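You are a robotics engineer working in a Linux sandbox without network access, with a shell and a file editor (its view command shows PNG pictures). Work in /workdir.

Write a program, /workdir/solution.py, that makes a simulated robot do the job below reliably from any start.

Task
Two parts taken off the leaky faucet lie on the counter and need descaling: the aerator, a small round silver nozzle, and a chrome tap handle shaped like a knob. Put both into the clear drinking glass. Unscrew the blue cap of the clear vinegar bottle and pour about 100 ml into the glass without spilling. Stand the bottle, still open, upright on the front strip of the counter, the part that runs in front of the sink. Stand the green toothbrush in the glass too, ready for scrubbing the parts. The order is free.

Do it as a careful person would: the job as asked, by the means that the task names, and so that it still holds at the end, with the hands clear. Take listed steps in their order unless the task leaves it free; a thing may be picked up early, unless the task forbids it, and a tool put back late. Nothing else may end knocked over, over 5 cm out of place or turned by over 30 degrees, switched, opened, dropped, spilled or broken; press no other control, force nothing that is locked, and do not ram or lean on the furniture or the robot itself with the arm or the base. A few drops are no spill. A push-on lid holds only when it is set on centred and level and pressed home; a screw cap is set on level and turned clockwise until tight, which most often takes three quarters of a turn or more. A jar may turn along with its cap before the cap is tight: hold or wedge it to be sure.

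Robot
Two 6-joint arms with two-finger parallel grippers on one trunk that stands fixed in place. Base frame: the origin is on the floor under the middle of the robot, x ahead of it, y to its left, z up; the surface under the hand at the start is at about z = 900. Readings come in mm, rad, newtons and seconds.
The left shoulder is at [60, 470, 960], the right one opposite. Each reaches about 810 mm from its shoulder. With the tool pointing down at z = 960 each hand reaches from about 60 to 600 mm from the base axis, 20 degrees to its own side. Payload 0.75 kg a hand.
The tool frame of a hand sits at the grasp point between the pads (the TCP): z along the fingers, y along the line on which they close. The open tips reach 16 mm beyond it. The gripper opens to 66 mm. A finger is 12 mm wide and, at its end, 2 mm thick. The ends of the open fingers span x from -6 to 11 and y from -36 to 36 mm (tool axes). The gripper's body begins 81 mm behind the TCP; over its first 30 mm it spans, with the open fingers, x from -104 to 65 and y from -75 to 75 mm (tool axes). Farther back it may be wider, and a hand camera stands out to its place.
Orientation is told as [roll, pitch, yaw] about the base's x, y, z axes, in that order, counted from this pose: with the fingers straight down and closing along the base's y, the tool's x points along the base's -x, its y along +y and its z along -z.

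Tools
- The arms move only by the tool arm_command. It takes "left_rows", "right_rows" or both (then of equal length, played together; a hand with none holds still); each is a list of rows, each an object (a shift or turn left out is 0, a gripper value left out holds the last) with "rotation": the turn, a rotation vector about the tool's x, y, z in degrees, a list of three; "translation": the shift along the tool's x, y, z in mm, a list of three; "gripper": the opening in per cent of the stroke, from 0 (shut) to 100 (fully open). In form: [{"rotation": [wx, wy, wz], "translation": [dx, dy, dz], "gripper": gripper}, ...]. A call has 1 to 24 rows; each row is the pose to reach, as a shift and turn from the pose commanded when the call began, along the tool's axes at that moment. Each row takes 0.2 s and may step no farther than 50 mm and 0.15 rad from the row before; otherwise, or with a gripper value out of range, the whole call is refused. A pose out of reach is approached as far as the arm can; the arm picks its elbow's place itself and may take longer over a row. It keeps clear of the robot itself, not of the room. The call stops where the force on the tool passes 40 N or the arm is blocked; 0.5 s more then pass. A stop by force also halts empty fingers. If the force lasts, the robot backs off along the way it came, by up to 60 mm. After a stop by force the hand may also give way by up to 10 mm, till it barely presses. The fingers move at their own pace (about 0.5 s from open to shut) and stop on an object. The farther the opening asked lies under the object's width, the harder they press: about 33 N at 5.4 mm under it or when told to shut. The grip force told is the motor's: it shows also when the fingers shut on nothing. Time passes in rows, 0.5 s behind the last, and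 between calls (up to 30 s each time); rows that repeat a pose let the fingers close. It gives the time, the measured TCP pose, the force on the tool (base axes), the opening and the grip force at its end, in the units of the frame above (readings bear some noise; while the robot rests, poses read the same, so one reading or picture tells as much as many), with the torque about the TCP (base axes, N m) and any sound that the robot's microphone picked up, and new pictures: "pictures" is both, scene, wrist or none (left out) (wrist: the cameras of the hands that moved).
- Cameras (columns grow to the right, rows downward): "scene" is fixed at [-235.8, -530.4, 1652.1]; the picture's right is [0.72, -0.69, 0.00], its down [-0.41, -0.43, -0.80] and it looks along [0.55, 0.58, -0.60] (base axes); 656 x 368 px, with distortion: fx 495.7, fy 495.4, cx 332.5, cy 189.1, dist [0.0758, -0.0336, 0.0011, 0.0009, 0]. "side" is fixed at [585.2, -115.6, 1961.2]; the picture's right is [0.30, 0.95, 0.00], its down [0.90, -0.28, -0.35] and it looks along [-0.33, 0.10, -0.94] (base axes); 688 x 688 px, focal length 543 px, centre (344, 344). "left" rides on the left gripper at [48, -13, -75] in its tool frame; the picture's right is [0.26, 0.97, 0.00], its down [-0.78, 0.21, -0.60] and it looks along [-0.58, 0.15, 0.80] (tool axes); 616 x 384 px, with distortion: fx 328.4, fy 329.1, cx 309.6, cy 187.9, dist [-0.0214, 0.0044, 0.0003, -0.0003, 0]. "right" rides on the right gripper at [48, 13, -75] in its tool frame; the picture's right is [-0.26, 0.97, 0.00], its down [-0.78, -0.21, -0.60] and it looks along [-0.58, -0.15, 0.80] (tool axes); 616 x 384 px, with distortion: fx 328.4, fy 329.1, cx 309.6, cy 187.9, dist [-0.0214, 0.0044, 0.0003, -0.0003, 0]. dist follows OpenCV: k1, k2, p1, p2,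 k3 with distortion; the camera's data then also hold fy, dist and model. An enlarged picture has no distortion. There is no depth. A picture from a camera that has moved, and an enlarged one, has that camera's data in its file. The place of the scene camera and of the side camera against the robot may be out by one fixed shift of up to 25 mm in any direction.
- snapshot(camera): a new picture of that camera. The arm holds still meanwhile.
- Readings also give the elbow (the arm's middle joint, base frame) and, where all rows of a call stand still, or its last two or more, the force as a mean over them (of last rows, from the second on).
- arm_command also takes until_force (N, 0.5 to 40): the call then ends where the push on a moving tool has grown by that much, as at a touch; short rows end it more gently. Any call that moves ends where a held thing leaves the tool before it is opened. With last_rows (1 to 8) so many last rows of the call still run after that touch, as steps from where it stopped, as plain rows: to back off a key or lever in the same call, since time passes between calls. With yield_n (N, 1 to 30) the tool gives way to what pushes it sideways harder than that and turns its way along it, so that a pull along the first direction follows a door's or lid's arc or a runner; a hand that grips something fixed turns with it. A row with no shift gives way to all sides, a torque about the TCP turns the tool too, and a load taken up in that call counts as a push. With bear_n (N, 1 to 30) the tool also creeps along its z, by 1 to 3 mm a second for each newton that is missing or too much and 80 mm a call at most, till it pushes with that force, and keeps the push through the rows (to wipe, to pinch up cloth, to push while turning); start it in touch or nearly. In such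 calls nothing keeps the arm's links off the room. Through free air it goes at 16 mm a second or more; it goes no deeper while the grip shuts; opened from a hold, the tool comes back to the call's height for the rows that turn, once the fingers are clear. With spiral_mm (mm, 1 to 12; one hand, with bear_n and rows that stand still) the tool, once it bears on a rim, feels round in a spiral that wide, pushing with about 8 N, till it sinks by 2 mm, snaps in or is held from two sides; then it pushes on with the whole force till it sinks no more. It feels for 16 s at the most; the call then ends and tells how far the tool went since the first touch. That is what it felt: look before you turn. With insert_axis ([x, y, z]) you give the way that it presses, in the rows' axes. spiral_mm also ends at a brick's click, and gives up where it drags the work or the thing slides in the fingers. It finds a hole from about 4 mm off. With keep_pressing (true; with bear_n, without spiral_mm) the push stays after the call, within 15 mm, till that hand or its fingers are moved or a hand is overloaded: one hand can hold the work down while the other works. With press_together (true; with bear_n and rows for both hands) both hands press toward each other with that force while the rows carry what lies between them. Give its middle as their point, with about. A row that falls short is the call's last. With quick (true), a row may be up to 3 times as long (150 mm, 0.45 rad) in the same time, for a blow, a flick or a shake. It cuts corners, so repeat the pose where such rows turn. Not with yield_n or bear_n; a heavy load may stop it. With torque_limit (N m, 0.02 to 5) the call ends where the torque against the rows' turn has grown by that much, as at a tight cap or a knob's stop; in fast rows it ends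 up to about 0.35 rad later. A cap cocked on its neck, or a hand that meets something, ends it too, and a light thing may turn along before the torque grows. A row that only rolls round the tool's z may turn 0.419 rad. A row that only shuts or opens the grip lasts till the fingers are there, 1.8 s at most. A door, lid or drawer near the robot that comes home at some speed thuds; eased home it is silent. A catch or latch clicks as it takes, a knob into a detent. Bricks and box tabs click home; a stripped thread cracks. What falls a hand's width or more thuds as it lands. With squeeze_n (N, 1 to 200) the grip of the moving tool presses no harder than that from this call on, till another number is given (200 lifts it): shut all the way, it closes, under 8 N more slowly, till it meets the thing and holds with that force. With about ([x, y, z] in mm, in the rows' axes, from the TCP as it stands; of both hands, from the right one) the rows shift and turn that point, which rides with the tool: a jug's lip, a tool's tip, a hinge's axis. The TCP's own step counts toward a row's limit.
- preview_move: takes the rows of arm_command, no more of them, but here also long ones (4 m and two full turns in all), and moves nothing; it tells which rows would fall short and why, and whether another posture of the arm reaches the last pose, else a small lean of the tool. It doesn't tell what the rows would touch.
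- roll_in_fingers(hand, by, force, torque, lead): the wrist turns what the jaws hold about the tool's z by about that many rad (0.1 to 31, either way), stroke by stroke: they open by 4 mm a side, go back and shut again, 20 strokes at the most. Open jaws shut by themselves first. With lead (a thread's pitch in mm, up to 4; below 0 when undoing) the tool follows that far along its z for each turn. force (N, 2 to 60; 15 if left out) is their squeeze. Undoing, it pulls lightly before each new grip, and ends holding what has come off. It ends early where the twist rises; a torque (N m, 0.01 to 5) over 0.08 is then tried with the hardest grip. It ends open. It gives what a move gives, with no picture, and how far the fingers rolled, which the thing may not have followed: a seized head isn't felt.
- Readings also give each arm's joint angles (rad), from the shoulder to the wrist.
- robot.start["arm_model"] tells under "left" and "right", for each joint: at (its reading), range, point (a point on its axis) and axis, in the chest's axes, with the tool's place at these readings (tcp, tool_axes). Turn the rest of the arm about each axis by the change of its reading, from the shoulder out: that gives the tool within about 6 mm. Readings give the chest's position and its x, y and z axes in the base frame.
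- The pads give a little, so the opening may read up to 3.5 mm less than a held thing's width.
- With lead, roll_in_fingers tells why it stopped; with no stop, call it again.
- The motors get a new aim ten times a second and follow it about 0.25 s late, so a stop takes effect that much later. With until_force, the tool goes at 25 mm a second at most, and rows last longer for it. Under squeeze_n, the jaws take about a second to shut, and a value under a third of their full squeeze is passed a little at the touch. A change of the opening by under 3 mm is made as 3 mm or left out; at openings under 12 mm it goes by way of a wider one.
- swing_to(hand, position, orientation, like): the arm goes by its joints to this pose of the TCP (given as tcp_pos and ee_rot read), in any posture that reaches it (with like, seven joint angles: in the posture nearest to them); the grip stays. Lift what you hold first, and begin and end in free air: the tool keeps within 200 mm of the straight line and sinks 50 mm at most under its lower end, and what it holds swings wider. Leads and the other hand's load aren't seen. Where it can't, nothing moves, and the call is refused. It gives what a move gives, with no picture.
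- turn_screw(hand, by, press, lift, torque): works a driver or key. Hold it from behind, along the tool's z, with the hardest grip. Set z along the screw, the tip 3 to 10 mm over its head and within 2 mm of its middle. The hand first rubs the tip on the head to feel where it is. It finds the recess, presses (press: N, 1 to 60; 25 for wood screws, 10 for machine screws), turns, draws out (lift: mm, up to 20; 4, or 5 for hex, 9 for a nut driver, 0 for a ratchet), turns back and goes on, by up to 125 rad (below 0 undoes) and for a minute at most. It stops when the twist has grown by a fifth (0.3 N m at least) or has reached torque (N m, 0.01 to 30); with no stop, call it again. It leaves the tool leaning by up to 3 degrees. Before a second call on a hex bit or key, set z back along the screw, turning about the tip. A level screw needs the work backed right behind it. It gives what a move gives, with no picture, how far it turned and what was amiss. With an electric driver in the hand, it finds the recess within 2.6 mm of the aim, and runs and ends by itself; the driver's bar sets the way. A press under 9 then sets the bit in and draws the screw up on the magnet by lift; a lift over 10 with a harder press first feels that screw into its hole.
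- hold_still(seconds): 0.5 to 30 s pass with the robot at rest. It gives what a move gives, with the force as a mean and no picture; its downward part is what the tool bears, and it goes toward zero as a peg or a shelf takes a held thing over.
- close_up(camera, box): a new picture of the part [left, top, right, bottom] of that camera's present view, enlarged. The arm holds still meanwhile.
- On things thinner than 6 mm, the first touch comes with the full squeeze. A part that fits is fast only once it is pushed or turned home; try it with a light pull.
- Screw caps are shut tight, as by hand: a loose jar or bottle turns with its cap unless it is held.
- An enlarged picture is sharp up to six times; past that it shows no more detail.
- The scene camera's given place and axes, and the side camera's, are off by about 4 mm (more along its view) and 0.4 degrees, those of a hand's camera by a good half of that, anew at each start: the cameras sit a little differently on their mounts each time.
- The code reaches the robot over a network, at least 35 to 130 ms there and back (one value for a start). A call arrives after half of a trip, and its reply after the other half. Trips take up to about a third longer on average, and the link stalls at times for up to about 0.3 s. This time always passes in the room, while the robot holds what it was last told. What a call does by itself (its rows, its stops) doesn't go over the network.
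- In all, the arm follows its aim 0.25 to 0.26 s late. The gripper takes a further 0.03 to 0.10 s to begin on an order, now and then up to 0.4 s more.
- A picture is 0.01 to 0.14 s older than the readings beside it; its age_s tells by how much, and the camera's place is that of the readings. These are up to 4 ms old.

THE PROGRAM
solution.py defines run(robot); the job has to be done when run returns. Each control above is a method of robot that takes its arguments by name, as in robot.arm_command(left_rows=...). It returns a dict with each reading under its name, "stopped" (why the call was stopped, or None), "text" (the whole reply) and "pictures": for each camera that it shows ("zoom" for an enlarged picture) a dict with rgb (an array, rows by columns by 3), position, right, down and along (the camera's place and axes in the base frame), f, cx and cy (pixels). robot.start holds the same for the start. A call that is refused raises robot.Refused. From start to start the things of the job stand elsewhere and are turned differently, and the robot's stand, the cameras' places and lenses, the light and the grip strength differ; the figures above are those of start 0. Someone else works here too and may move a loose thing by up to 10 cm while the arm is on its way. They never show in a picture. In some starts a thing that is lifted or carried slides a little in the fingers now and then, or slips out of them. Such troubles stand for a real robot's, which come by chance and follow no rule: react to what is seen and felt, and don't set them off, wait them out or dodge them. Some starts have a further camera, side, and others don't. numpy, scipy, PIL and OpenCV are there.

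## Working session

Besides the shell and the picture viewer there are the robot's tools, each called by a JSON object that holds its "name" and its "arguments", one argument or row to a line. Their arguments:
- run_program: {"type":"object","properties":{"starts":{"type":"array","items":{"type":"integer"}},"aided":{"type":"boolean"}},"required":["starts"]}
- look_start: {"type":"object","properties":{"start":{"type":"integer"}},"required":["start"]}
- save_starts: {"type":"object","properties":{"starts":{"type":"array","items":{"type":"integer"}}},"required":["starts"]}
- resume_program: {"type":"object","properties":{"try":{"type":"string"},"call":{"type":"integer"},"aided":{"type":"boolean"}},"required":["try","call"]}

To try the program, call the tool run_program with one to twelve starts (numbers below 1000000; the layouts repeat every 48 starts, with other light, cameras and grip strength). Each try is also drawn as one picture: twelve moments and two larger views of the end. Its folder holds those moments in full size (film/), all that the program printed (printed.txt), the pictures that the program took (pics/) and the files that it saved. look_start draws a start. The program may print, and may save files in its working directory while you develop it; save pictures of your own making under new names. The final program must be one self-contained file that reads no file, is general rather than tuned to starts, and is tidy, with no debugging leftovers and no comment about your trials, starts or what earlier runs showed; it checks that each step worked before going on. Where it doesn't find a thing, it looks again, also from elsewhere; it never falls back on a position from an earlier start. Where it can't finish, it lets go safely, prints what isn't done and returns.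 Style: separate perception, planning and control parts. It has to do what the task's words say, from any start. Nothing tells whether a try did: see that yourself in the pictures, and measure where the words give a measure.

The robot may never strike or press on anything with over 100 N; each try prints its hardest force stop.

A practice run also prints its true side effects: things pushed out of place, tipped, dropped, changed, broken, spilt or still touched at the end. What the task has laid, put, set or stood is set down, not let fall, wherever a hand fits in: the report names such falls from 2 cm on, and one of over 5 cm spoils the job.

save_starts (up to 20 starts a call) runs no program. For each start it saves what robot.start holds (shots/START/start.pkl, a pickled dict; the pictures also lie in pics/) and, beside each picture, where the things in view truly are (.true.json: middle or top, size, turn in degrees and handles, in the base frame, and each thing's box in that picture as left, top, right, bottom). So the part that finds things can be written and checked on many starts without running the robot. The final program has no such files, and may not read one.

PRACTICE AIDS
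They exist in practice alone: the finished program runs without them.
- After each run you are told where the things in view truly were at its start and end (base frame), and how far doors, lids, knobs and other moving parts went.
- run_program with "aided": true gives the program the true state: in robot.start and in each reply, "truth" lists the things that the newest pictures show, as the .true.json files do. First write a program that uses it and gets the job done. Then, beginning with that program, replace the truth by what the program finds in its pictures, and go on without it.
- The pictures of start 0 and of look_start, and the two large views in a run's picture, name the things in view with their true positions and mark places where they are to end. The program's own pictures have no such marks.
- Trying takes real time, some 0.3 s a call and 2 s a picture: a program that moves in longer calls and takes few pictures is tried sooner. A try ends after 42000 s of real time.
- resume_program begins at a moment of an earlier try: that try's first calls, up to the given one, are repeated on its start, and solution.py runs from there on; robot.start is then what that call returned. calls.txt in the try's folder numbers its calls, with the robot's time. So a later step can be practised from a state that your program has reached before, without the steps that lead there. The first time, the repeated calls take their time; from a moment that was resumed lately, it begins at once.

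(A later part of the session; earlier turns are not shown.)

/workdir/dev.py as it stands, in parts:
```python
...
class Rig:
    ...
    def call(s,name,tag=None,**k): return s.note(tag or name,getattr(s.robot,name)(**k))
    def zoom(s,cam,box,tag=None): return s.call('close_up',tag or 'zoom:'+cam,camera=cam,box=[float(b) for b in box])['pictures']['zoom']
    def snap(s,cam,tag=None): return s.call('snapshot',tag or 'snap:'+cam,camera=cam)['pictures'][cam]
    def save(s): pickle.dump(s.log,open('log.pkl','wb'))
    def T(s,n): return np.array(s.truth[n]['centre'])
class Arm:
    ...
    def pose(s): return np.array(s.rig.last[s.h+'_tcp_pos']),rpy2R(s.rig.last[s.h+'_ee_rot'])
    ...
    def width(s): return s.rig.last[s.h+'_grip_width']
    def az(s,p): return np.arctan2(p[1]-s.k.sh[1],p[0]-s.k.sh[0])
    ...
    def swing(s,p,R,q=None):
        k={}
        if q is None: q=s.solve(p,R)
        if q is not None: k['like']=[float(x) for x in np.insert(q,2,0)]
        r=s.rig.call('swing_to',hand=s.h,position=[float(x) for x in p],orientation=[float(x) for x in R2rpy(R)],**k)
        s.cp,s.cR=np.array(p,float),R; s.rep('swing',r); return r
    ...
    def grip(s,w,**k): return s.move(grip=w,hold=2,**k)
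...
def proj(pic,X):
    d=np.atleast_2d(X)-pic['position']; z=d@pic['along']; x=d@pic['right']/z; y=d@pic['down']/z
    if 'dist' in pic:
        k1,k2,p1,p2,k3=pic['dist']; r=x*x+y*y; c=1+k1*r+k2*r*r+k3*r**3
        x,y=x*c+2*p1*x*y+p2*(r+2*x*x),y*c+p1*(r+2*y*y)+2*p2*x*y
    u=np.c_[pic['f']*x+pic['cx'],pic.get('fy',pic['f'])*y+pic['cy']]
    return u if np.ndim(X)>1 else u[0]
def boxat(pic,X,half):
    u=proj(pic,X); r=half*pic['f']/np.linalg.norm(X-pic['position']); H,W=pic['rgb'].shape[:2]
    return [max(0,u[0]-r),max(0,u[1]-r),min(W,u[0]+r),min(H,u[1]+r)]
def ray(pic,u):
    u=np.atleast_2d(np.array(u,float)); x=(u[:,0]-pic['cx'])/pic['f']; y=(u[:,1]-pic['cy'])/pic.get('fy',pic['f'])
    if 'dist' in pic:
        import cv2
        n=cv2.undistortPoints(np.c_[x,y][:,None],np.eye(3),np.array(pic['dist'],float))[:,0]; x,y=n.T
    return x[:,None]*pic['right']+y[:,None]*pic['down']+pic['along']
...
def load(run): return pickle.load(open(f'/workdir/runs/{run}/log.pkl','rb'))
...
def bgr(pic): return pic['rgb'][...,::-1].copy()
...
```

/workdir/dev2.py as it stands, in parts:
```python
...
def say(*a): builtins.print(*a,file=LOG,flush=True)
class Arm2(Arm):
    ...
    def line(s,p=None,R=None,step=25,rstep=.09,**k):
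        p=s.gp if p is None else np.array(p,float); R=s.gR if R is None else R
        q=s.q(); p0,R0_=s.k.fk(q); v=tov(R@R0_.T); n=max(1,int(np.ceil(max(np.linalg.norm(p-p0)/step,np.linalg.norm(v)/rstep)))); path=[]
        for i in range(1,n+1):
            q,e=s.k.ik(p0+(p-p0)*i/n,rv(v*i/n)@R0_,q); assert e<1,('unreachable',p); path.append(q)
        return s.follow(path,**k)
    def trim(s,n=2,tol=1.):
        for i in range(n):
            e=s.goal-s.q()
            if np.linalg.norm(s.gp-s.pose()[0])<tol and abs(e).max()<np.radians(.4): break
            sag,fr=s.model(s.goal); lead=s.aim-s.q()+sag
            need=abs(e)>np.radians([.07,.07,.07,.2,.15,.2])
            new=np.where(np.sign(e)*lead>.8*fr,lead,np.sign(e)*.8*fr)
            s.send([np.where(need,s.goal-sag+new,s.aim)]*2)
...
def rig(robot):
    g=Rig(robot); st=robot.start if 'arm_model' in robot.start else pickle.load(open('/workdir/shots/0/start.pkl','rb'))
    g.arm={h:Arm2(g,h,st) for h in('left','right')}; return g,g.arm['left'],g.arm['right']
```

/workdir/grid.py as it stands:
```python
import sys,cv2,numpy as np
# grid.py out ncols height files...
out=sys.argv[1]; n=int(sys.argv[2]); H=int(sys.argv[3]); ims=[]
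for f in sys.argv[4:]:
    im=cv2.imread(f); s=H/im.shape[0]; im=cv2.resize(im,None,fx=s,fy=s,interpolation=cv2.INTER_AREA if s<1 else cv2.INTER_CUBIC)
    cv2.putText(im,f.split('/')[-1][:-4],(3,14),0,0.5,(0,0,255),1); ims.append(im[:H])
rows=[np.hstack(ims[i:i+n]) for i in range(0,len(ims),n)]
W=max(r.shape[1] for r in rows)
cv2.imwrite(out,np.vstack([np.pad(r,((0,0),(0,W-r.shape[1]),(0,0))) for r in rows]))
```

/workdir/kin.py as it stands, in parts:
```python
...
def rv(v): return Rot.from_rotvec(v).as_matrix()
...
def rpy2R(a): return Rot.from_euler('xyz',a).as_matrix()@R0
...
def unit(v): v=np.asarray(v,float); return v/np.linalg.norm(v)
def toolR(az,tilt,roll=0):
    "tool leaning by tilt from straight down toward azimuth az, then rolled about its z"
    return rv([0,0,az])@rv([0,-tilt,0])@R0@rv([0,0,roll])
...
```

View /workdir/v/a.png

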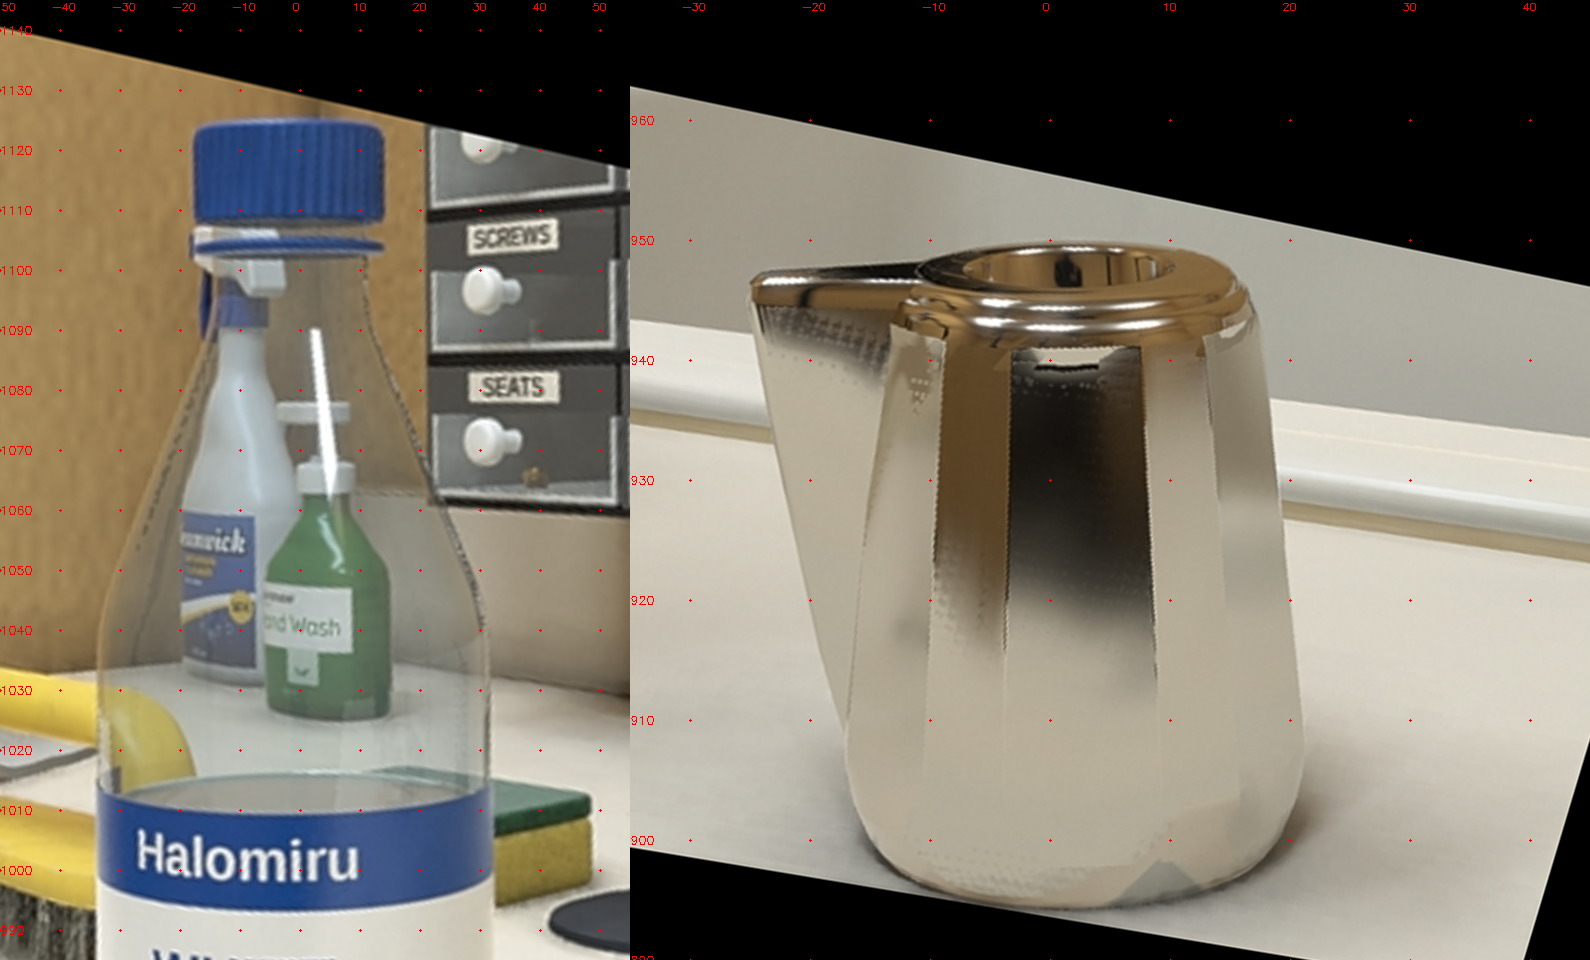

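```bash
cd /workdir; cat > fit0.py <<'E'
from dev import *
import cv2
from scipy.optimize import least_squares
from scipy import ndimage as ndi
def blue(rgb):
    f=rgb.astype(np.float32); return (f[...,2]-f[...,0])/(f[...,2]+f[...,0]+20)
def frame(n):
    n=unit(n); a=unit(np.cross(n,[1,0.3,0.1])); return a,np.cross(n,a),n
ANG=np.arange(72)*2*np.pi/72; DIRS=np.c_[np.cos(ANG),np.sin(ANG)]
def hull(pic,c,n,rings):
    a,b,n=frame(n); t=np.arange(180)*np.pi/90; o=np.cos(t)[:,None]*a+np.sin(t)[:,None]*b
    U=np.vstack([proj(pic,c+h*n+r*o) for r,h in rings]); return U
def fit_cap(pic,c0,n0=(0,0,1),rings=((15,0),(16,-1),(16,-20.5)),tilt=0.06,dbg=None):
    B=cv2.GaussianBlur(blue(pic['rgb']),(0,0),1); lab,k=ndi.label(B>.3); u0=proj(pic,c0); R=16*pic['f']/((c0-pic['position'])@pic['along'])
    best=None
    for i,sl in enumerate(ndi.find_objects(lab)):
        m=lab==i+1
        if m.sum()>R*R*.8:
            cen=np.argwhere(m).mean(0)[::-1]; d=np.linalg.norm(cen-u0)
            if best is None or d<best[0]: best=(d,cen)
    if best is None: return None
    n0=unit(n0); mid=c0-8*n0; c=pic['position']+ray(pic,best[1])[0]*((mid-pic['position'])@pic['along'])+8*n0
    a,b,_=frame(n0); x=np.r_[c,0,0]
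    for reach in(.45,.25,.1,.05):
        U=hull(pic,x[:3],n0+x[3]*a+x[4]*b,rings); H=cv2.convexHull(U.astype(np.float32))[:,0]; H=np.vstack([H,H[:1]])
        L=np.r_[0,np.cumsum(np.linalg.norm(np.diff(H,axis=0),axis=1))]; s=np.linspace(0,L[-1],121)[:-1]
        at=lambda s:np.c_[np.interp(s%L[-1],L,H[:,0]),np.interp(s%L[-1],L,H[:,1])]
        P=at(s); T=at(s+1)-at(s-1); N=np.c_[T[:,1],-T[:,0]]; N/=np.linalg.norm(N,axis=1)[:,None]; N*=np.sign(((P-P.mean(0))*N).sum(1))[:,None]
        t=np.linspace(-1,1,41)*max(4,reach*R); S=P[:,None]+t[None,:,None]*N[:,None]
        pr=cv2.remap(B,S[...,0].astype(np.float32),S[...,1].astype(np.float32),cv2.INTER_LINEAR,borderMode=cv2.BORDER_REPLICATE)
        g=-ndi.gaussian_filter1d(pr,1.5,axis=1,order=1); j=g.argmax(1); ok=(pr.max(1)-pr.min(1)>.2)&(j>0)&(j<40)
        Q=(P+t[j][:,None]*N)[ok]; N=N[ok]
        f=lambda x:np.r_[((hull(pic,x[:3],n0+x[3]*a+x[4]*b,rings)@N.T).max(0)-(Q*N).sum(1))/max(1,R*.01),x[3:]/tilt*3]
        r=least_squares(f,x,loss='cauchy',f_scale=max(1,reach*10),diff_step=None,x_scale=[1,1,1,.02,.02],max_nfev=15); x=r.x
    if dbg is not None:
        im=bgr(pic); cv2.polylines(im,[cv2.convexHull(hull(pic,x[:3],n0+x[3]*a+x[4]*b,rings).astype(np.int32))],True,(0,0,255)); cv2.imwrite(dbg,im)
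    return x[:3],unit(n0+x[3]*a+x[4]*b),(abs(r.fun[:-2])<1.5).sum()/120
def wristpic(g,A):
    p0=g.log[0]['pictures'].get(A.h) or None
    st=pickle.load(open('/workdir/shots/0/start.pkl','rb')); p0=st['pictures'][A.h]; R0_=rpy2R(st[A.h+'_ee_rot']); t0=np.array(st[A.h+'_tcp_pos'])
    p,R=A.pose(); M=R@R0_.T; pic=dict(p0); pic['position']=p+M@(p0['position']-t0)
    for k in('right','down','along'): pic[k]=M@p0[k]
    return pic
E
cat > solution.py <<'E'
import sys; sys.path.insert(0,'/workdir')
from dev2 import *; from fit0 import *
def run(robot):
    g,L,R=rig(robot)
    def tr(): g.snap('side'); t=g.truth['vinegar bottle']; p,Rr=L.pose(); say('   bottle',t['centre'],t['tilt'],t['yaw'],'in tool',(t['centre']-p)@Rr)
    try:
        b=g.T('vinegar bottle'); top=b*[1,1,0]+[0,0,1121]; az=L.az(b); Rg=toolR(az,np.pi/2); z=Rg[:,2]
        L.swing(top-z*110+[0,0,60],Rg)
        for back,h in((70,-45),(-12,-45),(-12,-45)):
            L.line(top-z*back+[0,0,h],step=15)
            pic=g.zoom('left',boxat(wristpic(g,L),top-[0,0,10],45)); o=fit_cap(pic,top,dbg=f'cap{len(g.log)}.png'); p,Rr=L.pose(); say('cap',o,'tool',(o[0]-p)@Rr); top=o[0]
        g.snap('left')
        L.line(top+z*12+[0,0,-70],step=6); tr()
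        L.line(top+z*12+[0,0,-98],step=4); tr(); g.snap('left')
        g.zoom('scene',boxat(robot.start['pictures']['scene'],b,130))
        L.grip(0,3); tr(); L.load=0.38
        L.line(L.gp+[0,0,60],step=10); tr(); L.trim(); g.snap('left')
        q=L.q()
        for a in(45,90,0):
            L.line(R=Rg@rv([0,0,np.radians(a)])); tr()
            g.zoom('scene',boxat(robot.start['pictures']['scene'],L.gp,160))
    finally: g.save()
E
```

```text
(no output)
```

{"name": "run_program", "arguments": {
  "starts": [0],
  "aided": true
}}

```text
start 0: the program crashed; ended at 6 s after 3 calls; force stops 0; side effects: none; picture: runs/010_start0/film.png
truly, at the start (base frame, mm): aerator middle [295.0, -256.0, 905.0], turned 157.0 degrees; glass middle [434.0, -65.0, 955.0], turned -43.0 degrees; cold tap handle middle [427.0, -187.0, 924.0], turned 129.0 degrees; vinegar bottle middle [413.0, 64.0, 1009.0], turned -51.0 degrees; counter front strip top [385.0, -100.0, 900.0], turned -90.0 degrees; toothbrush middle [345.0, 217.0, 908.0], turned 114.0 degrees; scrubbing brush middle [560.0, 388.0, 942.0], turned -87.0 degrees; vinegar bottle cap middle [413.0, 64.0, 1113.0], turned -51.0 degrees
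truly, at the end (base frame, mm): aerator middle [295.0, -256.0, 905.0], turned 157.0 degrees; glass middle [434.0, -65.0, 955.0], turned -43.0 degrees; cold tap handle middle [427.0, -187.0, 924.0], turned 129.0 degrees; vinegar bottle middle [413.0, 64.0, 1009.0], turned -51.0 degrees; counter front strip top [385.0, -100.0, 900.0], turned -90.0 degrees; toothbrush middle [345.0, 217.0, 908.0], turned 114.0 degrees; vinegar bottle cap middle [413.0, 64.0, 1113.0], turned -51.0 degrees; scrubbing brush middle [560.0, 388.0, 942.0], turned -87.0 degrees; sink stopper middle [725.0, 285.0, 913.0], turned -90.0 degrees
Traceback (most recent call last):
  File "solution.py", line 11, in run
    pic=g.zoom('left',boxat(wristpic(g,L),top-[0,0,10],45)); o=fit_cap(pic,top,dbg=f'cap{len(g.log)}.png'); p,Rr=L.pose(); say('cap',o,'tool',(o[0]-p)@Rr); top=o[0]
                                                                                                                                               ~^^^
TypeError: 'NoneType' object is not subscriptable
```

```bash
cd /workdir; cat runs/010_start0/log.txt; python3 grid.py v/a.png 2 380 $(ls runs/010_start0/pics/*zoom*.png) runs/010_start0/film/11*.png
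```

```text
left swing t=3.3 p [ 340.6  146.8 1183.1] err [-0.2 -0.2  2.1] [-0.1 -0.1 -0.1] dq [-0.13, -0.13, -0.26, -0.92, 0.25, 0.73] F [10.5 -8.3  5. ] M [0.33, 0.18, -0.05] w 65.9 0.0  
left rows t=5.5 p [ 366.3  117.2 1077.1] err [-0.8  0.4  1.1] [ 0.1 -0.2 -0. ] dq [0.1, -0.33, 0.07, 0.29, 0.12, -0.47] F [ 1.7 -2.4  8.6] M [0.24, 0.22, 0.07] w 65.9 0.0  
```

View /workdir/v/a.png

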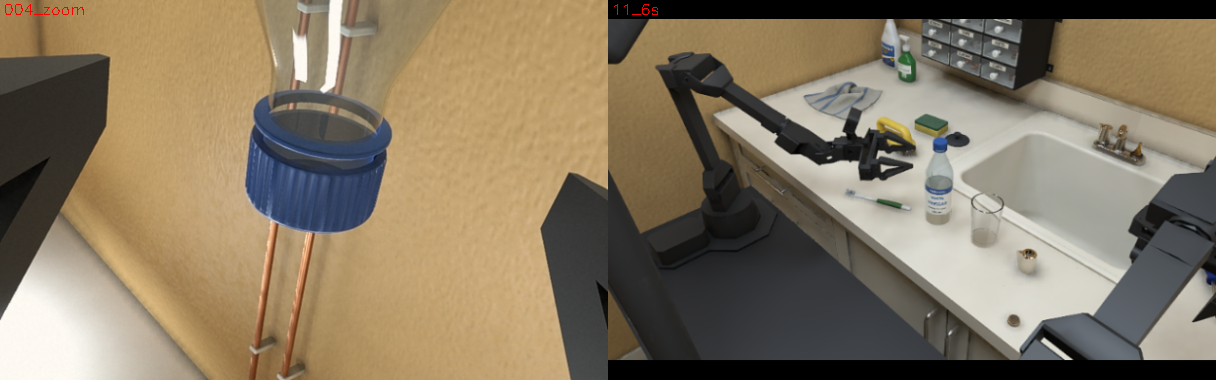

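```bash
cd /workdir; sed -i 's/ndi.label(B>.3)/ndi.label(B>.14)/' fit0.py
```

```text
(no output)
```

{"name": "run_program", "arguments": {
  "starts": [0],
  "aided": true
}}

```text
start 0: the program ran to its end; ended at 31 s after 30 calls; force stops 0; side effects: vinegar is still touched; picture: runs/011_start0/film.png
truly, at the start (base frame, mm): aerator middle [295.0, -256.0, 905.0], turned 157.0 degrees; glass middle [434.0, -65.0, 955.0], turned -43.0 degrees; cold tap handle middle [427.0, -187.0, 924.0], turned 129.0 degrees; vinegar bottle middle [413.0, 64.0, 1009.0], turned -51.0 degrees; counter front strip top [385.0, -100.0, 900.0], turned -90.0 degrees; toothbrush middle [345.0, 217.0, 908.0], turned 114.0 degrees; scrubbing brush middle [560.0, 388.0, 942.0], turned -87.0 degrees; vinegar bottle cap middle [413.0, 64.0, 1113.0], turned -51.0 degrees
truly, at the end (base frame, mm): aerator middle [295.0, -256.0, 905.0], turned 157.0 degrees; glass middle [434.0, -65.0, 955.0], turned -43.0 degrees; cold tap handle middle [427.0, -187.0, 924.0], turned 129.0 degrees; vinegar bottle middle [415.0, 66.0, 1068.0], turned -54.0 degrees; counter front strip top [385.0, -100.0, 900.0], turned -90.0 degrees; toothbrush middle [345.0, 217.0, 908.0], turned 114.0 degrees; vinegar bottle cap middle [408.0, 62.0, 1172.0], turned -54.0 degrees; scrubbing brush middle [560.0, 388.0, 942.0], turned -87.0 degrees; sink stopper middle [725.0, 285.0, 913.0], turned -90.0 degrees
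```

```bash
cd /workdir; sed -E 's/ dq \[[^]]*\]//' runs/011_start0/log.txt; python3 grid.py v/a.png 3 340 runs/011_start0/cap*.png $(ls runs/011_start0/pics/*left*.png | tail -n 2) $(ls runs/011_start0/pics/*zoom*.png | tail -n 4)
```

```text
left swing t=3.3 p [ 340.6  146.8 1183.1] err [-0.2 -0.2  2.1] [-0.1 -0.1 -0.1] F [10.5 -8.3  5. ] M [0.33, 0.18, -0.05] w 65.9 0.0  
left rows t=5.5 p [ 366.8  116.8 1076.6] err [-0.3 -0.   0.6] [-0.  -0.3  0.1] F [ 1.7 -2.5  8.5] M [0.22, 0.23, 0.08] w 65.9 0.0  
cap (array([ 419.7,   60.6, 1114. ]), array([ 0.1, -0. ,  1. ]), np.float64(0.7416666666666667)) tool [-37.1   3.   77.2]
left rows t=7.6 p [ 426.9   52.  1067.9] err [-0.7  0.4 -1.1] [-0.1 -0.1 -0.2] F [-10.9  10.9  -1.3] M [-0.28, -0.17, 0.05] w 65.9 0.1  
cap (array([ 420.1,   62.7, 1116.4]), array([0.1, 0. , 1. ]), np.float64(0.5)) tool [-48.6   1.8 -12.5]
left rows t=8.7 p [ 428.    53.3 1072.5] err [ 0.1 -0.3  1.1] [-0.2  0.   0. ] F [ 1.1 -0.7 -9.3] M [-0.17, -0.25, -0.09] w 65.9 0.0  
cap (array([ 419.7,   62.7, 1116.2]), array([0.1, 0. , 1. ]), np.float64(0.525)) tool [-43.8  -0.3 -12.4]
left rows t=10.8 p [ 428.4   53.6 1051.8] err [ 0.9 -0.   5.5] [-0.9 -0.2 -0.2] F [ 0.9 -2.   8.3] M [0.23, 0.4, 0.09] w 65.9 0.0  
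   bottle [414.0, 65.0, 1009.0] 1 -51.0 in tool [ 42.6  -3.2 -18.6]
left rows t=13.4 p [ 426.2   52.1 1019.1] err [-1.4 -1.5  0.9] [-0.1 -0.  -0.3] F [ 2.4 -4.2  6.6] M [0.17, 0.31, 0.09] w 65.9 0.0  
   bottle [413.0, 64.0, 1009.0] 0 -51.0 in tool [ 10.1  -2.2 -17.6]
left rows t=15.8 p [ 426.    52.6 1017.6] err [-1.6 -1.  -0.6] [-0.5  0.4 -0. ] F [ 2.1 -5.1  6.4] M [0.14, 0.45, 0.14] w 54.9 28.3  
   bottle [415.0, 66.0, 1009.0] 1 -52.0 in tool [  8.6   0.6 -17.3]
left rows t=18.0 p [ 428.7   53.6 1077.7] err [ 1.1 -0.  -0.5] [ 0.4 -0.1 -0. ] F [ -2.2   0.2 -15.9] M [-0.39, -0.17, 0.06] w 53.0 32.0  
   bottle [417.0, 68.0, 1068.0] 5 -54.0 in tool [  9.8   0.5 -18.5]
left rows t=19.3 p [ 428.3   54.3 1078.9] err [0.7 0.7 0.7] [-0.1 -0.2  0.1] F [ 12.6 -12.  -10. ] M [-0.31, -0.3, -0.07] w 53.0 31.5  
left rows t=20.4 p [ 426.5   53.1 1078.9] err [-1.1 -0.5  0.7] [-0.1 -0.1  0.1] F [ 12.6 -11.5  -5.9] M [0.09, 0.03, -0.07] w 53.0 31.3  
left rows t=23.0 p [ 427.1   53.9 1077.2] err [-0.5  0.3 -1. ] [-0.1  0.7 -0.1] F [ 4.4 -6.6 -7.2] M [-0.08, 0.38, 0.09] w 53.0 31.6  
   bottle [422.0, 74.0, 1072.0] 49 -52.0 in tool [ 10.3   2.9 -18.5]
left rows t=25.8 p [ 428.4   54.8 1080.1] err [0.8 1.2 1.9] [-0.5  0.1  0.2] F [-2.   4.4 -6.6] M [-0.19, -0.17, -0.04] w 53.0 31.1  
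   bottle [426.0, 78.0, 1084.0] 94 -47.0 in tool [ 13.4   4.1 -19. ]
left rows t=30.4 p [ 426.8   52.  1077.4] err [-0.8 -1.6 -0.8] [ 0.5 -0.1 -0.2] F [-8.8 11.1 -2.9] M [-0.18, -0.25, 0.0] w 53.0 31.5  
   bottle [415.0, 66.0, 1068.0] 5 -54.0 in tool [  9.5   0.1 -18.3]
```

View /workdir/v/a.png

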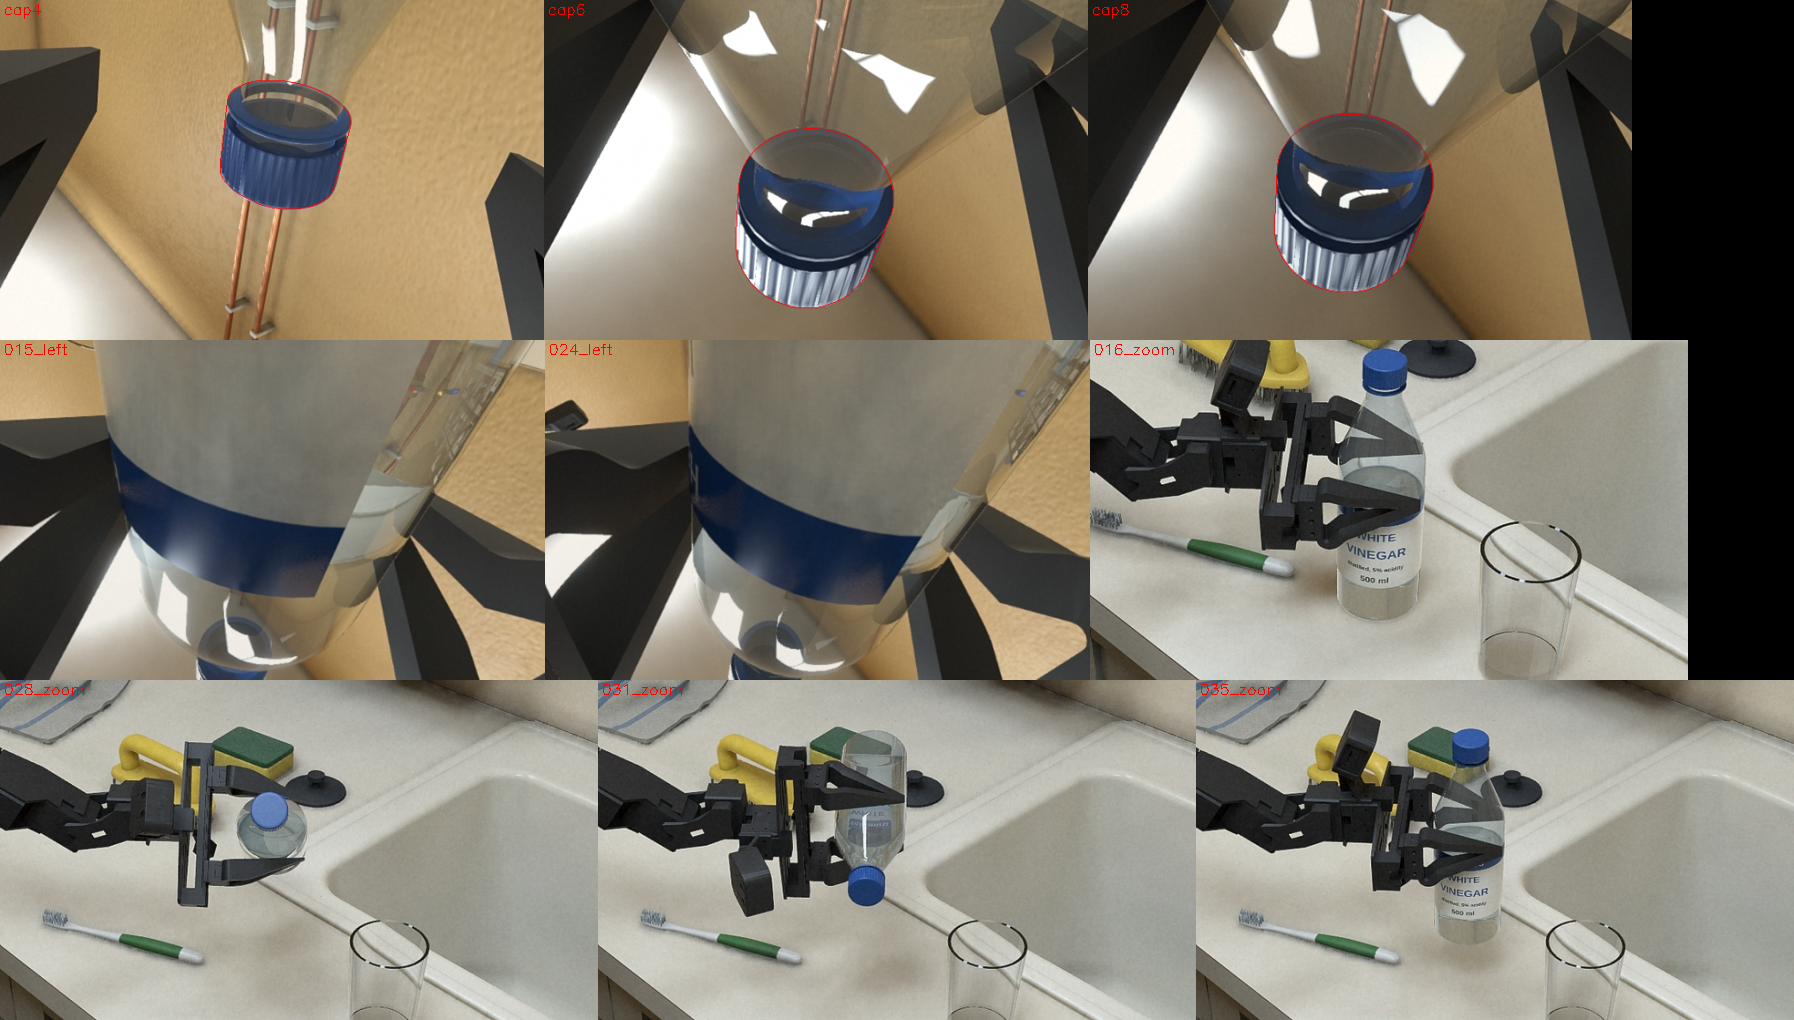

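```bash
cd /workdir; cat > exp1.py <<'E'
from dev2 import *; from fit0 import *
def align(a,b):
    v=np.cross(a,b); return rv(v/max(1e-9,np.linalg.norm(v))*np.arctan2(np.linalg.norm(v),a@b))
def tr(g,L,n='vinegar bottle'):
    g.snap('side'); t=g.truth[n]; p,Rr=L.pose(); say('   ',n,t['centre'],t['tilt'],t['yaw'],'in tool',(t['centre']-p)@Rr)
def take(g,L):
    b=g.T('vinegar bottle'); top=b*[1,1,0]+[0,0,1121]; az=L.az(b); Rg=toolR(az,np.pi/2); z=Rg[:,2]; n=np.array([0,0,1.])
    L.swing(top-z*110+[0,0,60],Rg)
    for back,h in((70,-30),(40,-30)):
        L.line(top-z*back+n*h,align(-Rg[:,0],n)@Rg,step=15)
        pic=g.zoom(L.h,boxat(wristpic(g,L),top-[0,0,10],45)); o=fit_cap(pic,top,tilt=.2); p,Rr=L.pose(); say('cap',o,'tool',(o[0]-p)@Rr,o[1]@Rr*57.3); 
        Rn=align(-Rr[:,0],o[1])@Rr; top=p+Rn.T.T@(Rr.T@(o[0]-p)) if False else o[0]; top=p+Rr@Rn.T@(o[0]-p); Rg=Rn@Rr.T@Rg if False else Rn; n=-Rg[:,0]; top=p+Rg@(Rn.T@(o[0]-p))*0+Rr@(Rn.T@(o[0]-p)); n0=n; n=-Rg[:,0]
        off=Rn.T@(o[0]-p); top=p+toolR(az,np.pi/2)@off
        break
    L.line(top+z*12+[0,0,-35],Rg,step=15)
    L.line(top+z*12+[0,0,-101],step=6); tr(g,L)
    L.grip(0,3); tr(g,L); L.load=0.38
    L.line(L.gp+[0,0,30],step=10); tr(g,L); return Rg,az
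def uncap(g,L,R,Rg,az):
    p=np.array([225,-130,1050.]); R1=rv([0,0,L.az(p)-az])@Rg
    L.line(np.array([225,60,1050.]),rv([0,0,L.az([225,60])-az])@Rg); L.line(p,R1); L.trim(); tr(g,L)
    top=p-R1[:,2]*14+[0,0,101]; Rc=toolR(R.az(top),0)
    R.grip(50); R.swing(top+[0,0,55],Rc); n=np.array([0,0,1.])
    for h in(30,22):
        pic=g.zoom(R.h,boxat(wristpic(g,R),top-[0,0,5],40)); o=fit_cap(pic,top,tilt=.2,dbg=f'cap{len(g.log)}.png'); p,Rr=R.pose(); say('cap',o,'tool',(o[0]-p)@Rr,o[1]@Rr*57.3)
        top,n,_=o; Rc=align(-Rr[:,2],n)@Rr; R.line(top+n*h-Rc[:,0]*2,Rc,step=10); R.trim()
    R.line(top+n*2-Rc[:,0]*2,step=6); g.snap('right')
    tr(g,R,'vinegar bottle cap')
    for i in range(3):
        r=g.call('roll_in_fingers',hand='right',by=-8,force=33,torque=2,lead=-3); say(r['text']); tr(g,R,'vinegar bottle cap'); tr(g,L)
        if R.width()<33: break
E
cat > solution.py <<'E'
import sys; sys.path.insert(0,'/workdir')
from exp1 import *
def run(robot):
    g,L,R=rig(robot)
    try:
        Rg,az=take(g,L); uncap(g,L,R,Rg,az)
        R.aim=R.q(); R.line(R.pose()[0]+[0,0,30],R.pose()[1],step=5); tr(g,R,'vinegar bottle cap'); g.snap('right')
        g.zoom('scene',boxat(robot.start['pictures']['scene'],L.gp+[0,0,60],130))
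    finally: g.save()
E
```

```text
(no output)
```

{"name": "run_program", "arguments": {
  "starts": [0],
  "aided": true
}}

```text
start 0: the program crashed; ended at 22 s after 16 calls; force stops 0; side effects: vinegar is still touched; picture: runs/012_start0/film.png
truly, at the start (base frame, mm): aerator middle [295.0, -256.0, 905.0], turned 157.0 degrees; glass middle [434.0, -65.0, 955.0], turned -43.0 degrees; cold tap handle middle [427.0, -187.0, 924.0], turned 129.0 degrees; vinegar bottle middle [413.0, 64.0, 1009.0], turned -51.0 degrees; counter front strip top [385.0, -100.0, 900.0], turned -90.0 degrees; toothbrush middle [345.0, 217.0, 908.0], turned 114.0 degrees; scrubbing brush middle [560.0, 388.0, 942.0], turned -87.0 degrees; vinegar bottle cap middle [413.0, 64.0, 1113.0], turned -51.0 degrees
truly, at the end (base frame, mm): aerator middle [295.0, -256.0, 905.0], turned 157.0 degrees; glass middle [434.0, -65.0, 955.0], turned -43.0 degrees; cold tap handle middle [427.0, -187.0, 924.0], turned 129.0 degrees; vinegar bottle middle [218.0, -115.0, 1038.0], turned -78.0 degrees; counter front strip top [385.0, -100.0, 900.0], turned -90.0 degrees; toothbrush middle [345.0, 217.0, 908.0], turned 114.0 degrees; vinegar bottle cap middle [218.0, -117.0, 1143.0], turned -78.0 degrees
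Traceback (most recent call last):
  File "solution.py", line 6, in run
    Rg,az=take(g,L); uncap(g,L,R,Rg,az)
                     ~~~~~^^^^^^^^^^^^^
  File "/workdir/exp1.py", line 23, in uncap
    R.grip(50); R.swing(top+[0,0,55],Rc); n=np.array([0,0,1.])
                ~~~~~~~^^^^^^^^^^^^^^^^^
  File "/workdir/dev2.py", line 55, in swing
    assert q is not None,('unreachable',p)
           ^^^^^^^^^^^^^
AssertionError: ('unreachable', array([ 221.3, -116.5, 1206.8]))
```

```bash
cd /workdir; sed -i 's/\[225,-130,1050.\]/[200,-185,1045.]/' exp1.py; sed -E 's/ dq \[[^]]*\]//' runs/012_start0/log.txt | cut -c1-170
```

```text
left swing t=3.3 p [ 340.6  146.8 1183.1] err [-0.2 -0.2  2.1] [-0.1 -0.1 -0.1] F [10.5 -8.3  5. ] M [0.33, 0.18, -0.05] w 65.9 0.0  
left rows t=5.3 p [ 367.   116.1 1092. ] err [-0.1 -0.7  1. ] [-0.1 -0.3  0. ] F [ 2.7 -1.1  8.6] M [0.31, 0.15, -0.04] w 65.9 0.0  
cap (array([ 418.7,   60.2, 1113.4]), array([ 0.1, -0. ,  1. ]), np.float64(0.725)) tool [-21.1   2.4  76.2] [-57.1   3.7   3.5]
left rows t=7.4 p [ 424.9   51.6 1081.6] err [ 0.3  0.4 -1.2] [ 0.1 -0.   0.1] F [-9.6 12.2 -2.4] M [-0.19, -0.26, -0.07] w 65.9 0.1  
left rows t=10.3 p [ 425.4   52.  1017.6] err [0.8 0.8 0.8] [-0.3  0.1  0.2] F [ 4.6 -2.5  6.7] M [0.31, 0.18, -0.11] w 65.9 0.0  
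    vinegar bottle [413.0, 64.0, 1009.0] 0 -51.0 in tool [  9.6  -0.8 -16.7]
left rows t=12.3 p [ 424.5   51.8 1016.7] err [-0.1  0.6 -0.1] [-0.3  0.2  0.3] F [ 0.8 -0.1  6.1] M [0.4, 0.36, -0.02] w 53.4 32.6  
    vinegar bottle [413.0, 65.0, 1009.0] 0 -52.0 in tool [  8.6   0.6 -17.1]
left rows t=14.0 p [ 423.7   50.9 1046. ] err [-0.9 -0.3 -0.8] [ 0.4 -0.2 -0. ] F [ -0.5   1.  -15.6] M [-0.25, -0.25, -0.06] w 53.4 32.9  
    vinegar bottle [412.0, 64.0, 1038.0] 1 -52.0 in tool [  9.    0.2 -17.1]
left rows t=16.4 p [ 225.3   59.2 1050. ] err [ 0.3 -0.8  0. ] [ 0.1 -0.2  0.2] F [  8.  -14.4 -11.2] M [-0.33, -0.17, -0.06] w 53.4 32.1  
left rows t=18.7 p [ 225.3 -128.7 1046.5] err [ 0.3  1.3 -3.5] [ 0.3  0.1 -0.2] F [-5.2 18.9 -2.4] M [-0.38, -0.07, 0.1] w 53.4 32.6  
left rows t=19.7 p [ 225.7 -130.5 1048.3] err [ 0.7 -0.5 -1.7] [ 0.2 -0.1  0. ] F [  1.6   1.  -12.6] M [0.24, 0.02, -0.07] w 53.4 32.5  
left rows t=20.8 p [ 223.7 -130.  1046.9] err [-1.3 -0.  -3.1] [ 0.3  0.1 -0.2] F [  5.5 -20.   -8. ] M [-0.13, 0.04, 0.04] w 53.4 33.3  
    vinegar bottle [218.0, -116.0, 1038.0] 1 -78.0 in tool [  9.9  -1.2 -14.4]
right rows t=22.0 p [ 300.2 -470.6 1158.7] err [ 0.   0.  -0.1] [0. 0. 0.] F [-2.   1.1 -0.9] M [0.01, 0.09, 0.0] w 50.0 0.0  
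```

{"name": "run_program", "arguments": {
  "starts": [0],
  "aided": true
}}

```text
start 0: the program crashed; ended at 74 s after 34 calls; force stops 0; side effects: vinegar is still touched; picture: runs/013_start0/film.png
truly, at the start (base frame, mm): aerator middle [295.0, -256.0, 905.0], turned 157.0 degrees; glass middle [434.0, -65.0, 955.0], turned -43.0 degrees; cold tap handle middle [427.0, -187.0, 924.0], turned 129.0 degrees; vinegar bottle middle [413.0, 64.0, 1009.0], turned -51.0 degrees; counter front strip top [385.0, -100.0, 900.0], turned -90.0 degrees; toothbrush middle [345.0, 217.0, 908.0], turned 114.0 degrees; scrubbing brush middle [560.0, 388.0, 942.0], turned -87.0 degrees; vinegar bottle cap middle [413.0, 64.0, 1113.0], turned -51.0 degrees
truly, at the end (base frame, mm): aerator middle [295.0, -256.0, 905.0], turned 157.0 degrees; glass middle [434.0, -65.0, 955.0], turned -43.0 degrees; cold tap handle middle [427.0, -187.0, 924.0], turned 129.0 degrees; vinegar bottle middle [196.0, -160.0, 1043.0], turned -82.0 degrees; counter front strip top [385.0, -100.0, 900.0], turned -90.0 degrees; toothbrush middle [345.0, 217.0, 908.0], turned 114.0 degrees; vinegar bottle cap middle [212.0, -156.0, 1148.0], turned 66.0 degrees
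Traceback (most recent call last):
  File "solution.py", line 7, in run
    R.aim=R.q(); R.line(R.pose()[0]+[0,0,30],R.pose()[1],step=5); tr(g,R,'vinegar bottle cap'); g.snap('right')
                 ~~~~~~^^^^^^^^^^^^^^^^^^^^^^^^^^^^^^^^^^^^^^^^^
  File "/workdir/dev2.py", line 43, in line
    q,e=s.k.ik(p0+(p-p0)*i/n,rv(v*i/n)@R0_,q); assert e<1,('unreachable',p); path.append(q)
                                                      ^^^
AssertionError: ('unreachable', array([ 214.3, -156.4, 1231.1]))
```

```bash
cd /workdir; sed -E 's/ dq \[[^]]*\]//' runs/013_start0/log.txt | tail -n +12 | grep -vE "^(chest|left_elbow|right_elbow|left_ee|left_grip|left_joint)" | cut -c1-330 | head -70; python3 grid.py v/a.png 3 300 $(ls runs/013_start0/cap*.png) $(ls runs/013_start0/pics/*right*.png | tail -n 1) runs/013_start0/film/0[57]*.png runs/013_start0/film/11*.png
```

```text
left rows t=20.0 p [ 200.4 -185.6 1040. ] err [ 0.4 -0.6 -5. ] [0.3 0.1 0.1] F [-4.2 21.3 -0.6] M [-0.38, -0.07, 0.12] w 52.1 31.2  
left rows t=21.1 p [ 199.  -187.  1041.2] err [-1.  -2.  -3.8] [ 0.3  0.  -0.3] F [  2.5  -7.2 -11.9] M [0.05, -0.07, -0.08] w 52.1 31.1  
left rows t=22.1 p [ 200.6 -184.9 1045.2] err [0.6 0.1 0.2] [0.  0.1 0.2] F [  5.2 -24.  -10.6] M [-0.19, -0.11, -0.04] w 52.1 30.9  
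    vinegar bottle [195.0, -163.0, 1047.0] 6 -82.0 in tool [ -4.1  -1.4 -22.3]
right rows t=23.5 p [ 300.2 -470.6 1158.7] err [ 0.   0.  -0.1] [0. 0. 0.] F [-1.4  1.2 -1.8] M [-0.03, 0.12, 0.01] w 50.0 0.0  
right swing t=25.7 p [ 196.3 -171.5 1199.5] err [-0.7 -0.1  0.1] [0.3 0.2 0. ] F [ -5.2 -12.4 -14.3] M [0.35, -0.08, 0.08] w 50.0 0.1  
cap (array([ 207.8, -159. , 1155.4]), array([-0.1, -0.1,  1. ]), np.float64(0.7083333333333334)) tool [-16.1  -5.5  44.1] [  4.1   2.7 -57.1]
right rows t=27.2 p [ 206.4 -158.5 1186.5] err [-0.1  0.2  1.1] [-0. -0. -0.] F [ 9.  14.6 12.2] M [-0.29, 0.22, 0.03] w 50.0 0.1  
right rows t=28.2 p [ 206.7 -158.1 1184.6] err [ 0.2  0.6 -0.8] [-0.1 -0.1 -0.1] F [ 7.  14.6 11.7] M [-0.27, 0.23, 0.02] w 50.0 0.1  
right rows t=29.3 p [ 206.2 -159.1 1185.6] err [-0.3 -0.4  0.2] [ 0.1 -0.6 -0. ] F [ 7.  14.9 14. ] M [-0.28, 0.28, 0.05] w 50.0 0.0  
cap (array([ 210. , -156.8, 1155.7]), array([0.1, 0.1, 1. ]), np.float64(0.7833333333333333)) tool [-1.2 -1.  30.2] [-11.   -7.7 -55.7]
right rows t=30.9 p [ 213.3 -154.5 1177.4] err [-0.2 -1.   0.2] [ 0.2 -0.   0.3] F [ -8.  -12.3 -13.4] M [0.17, -0.16, -0.06] w 50.0 0.1  
right rows t=31.9 p [ 214.7 -152.9 1176.9] err [ 1.2  0.6 -0.3] [-0.2  0.3  0. ] F [ -7.4 -12.6 -12.9] M [0.24, -0.15, -0.02] w 50.0 0.0  
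right rows t=33.0 p [ 214.3 -152.9 1175.2] err [ 0.8  0.6 -2. ] [-0.3 -0.3 -0. ] F [ 9.4 17.6 13.1] M [-0.28, 0.21, 0.05] w 50.0 0.1  
right rows t=34.5 p [ 211.1 -154.7 1158.3] err [0.  0.2 0.9] [ 0.3 -0.2  0.1] F [10.  16.3 12.1] M [-0.36, 0.07, -0.09] w 50.0 0.1  
    vinegar bottle cap [205.0, -159.0, 1153.0] 6 -82.0 in tool [5.8 3.3 6.2]
clock: 71.3
left_tcp_pos: [202.5, -182.2, 1042.2]
left_wrist_force: [-1.0, -0.3, -0.9]
left_moment: [-0.37, -0.03, 0.03]
right_tcp_pos: [214.6, -156.3, 1200.8]
right_ee_rot: [0.07, -0.106, 2.791]
right_wrist_force: [-4.7, -7.2, -12.2]
right_moment: [0.33, -0.14, -0.04]
right_grip_width: 65.9
right_gripper_force: 0.1
right_joint angles: [1.059, 0.166, 0.0, 0.873, 0.113, 2.187, -1.674]
stopped: the force on the tool changed by as much as was asked; the commanded pose is now the measured one
fingers rolled: -2.618
strokes: 2
    vinegar bottle cap [212.0, -156.0, 1149.0] 9 66.0 in tool [ 2.9 -3.  51.7]
    vinegar bottle [196.0, -160.0, 1044.0] 9 -82.0 in tool [ -3.7  -2.1 -22.8]
clock: 74.0
left_tcp_pos: [202.5, -182.3, 1041.4]
left_wrist_force: [-2.0, 0.3, -1.2]
left_mean force: [-0.49, 0.42, -0.96]
left_moment: [-0.34, -0.04, 0.06]
right_tcp_pos: [214.3, -156.4, 1201.1]
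right_ee_rot: [0.07, -0.109, 2.793]
right_wrist_force: [4.1, 7.6, 6.9]
right_mean force: [3.74, 7.37, 7.41]
right_moment: [-0.26, 0.15, 0.03]
right_grip_width: 0.0
right_gripper_force: 26.1
right_joint angles: [1.059, 0.164, 0.0, 0.873, 0.115, 2.189, -1.674]
fingers rolled: 0.0
strokes: 0
stopped: the jaws are shut, and hold nothing
    vinegar bottle cap [212.0, -156.0, 1148.0] 9 66.0 in tool [ 3.5 -3.3 52.9]
    vinegar bottle [196.0, -160.0, 1044.0] 9 -82.0 in tool [ -4.5  -2.3 -22.8]
```

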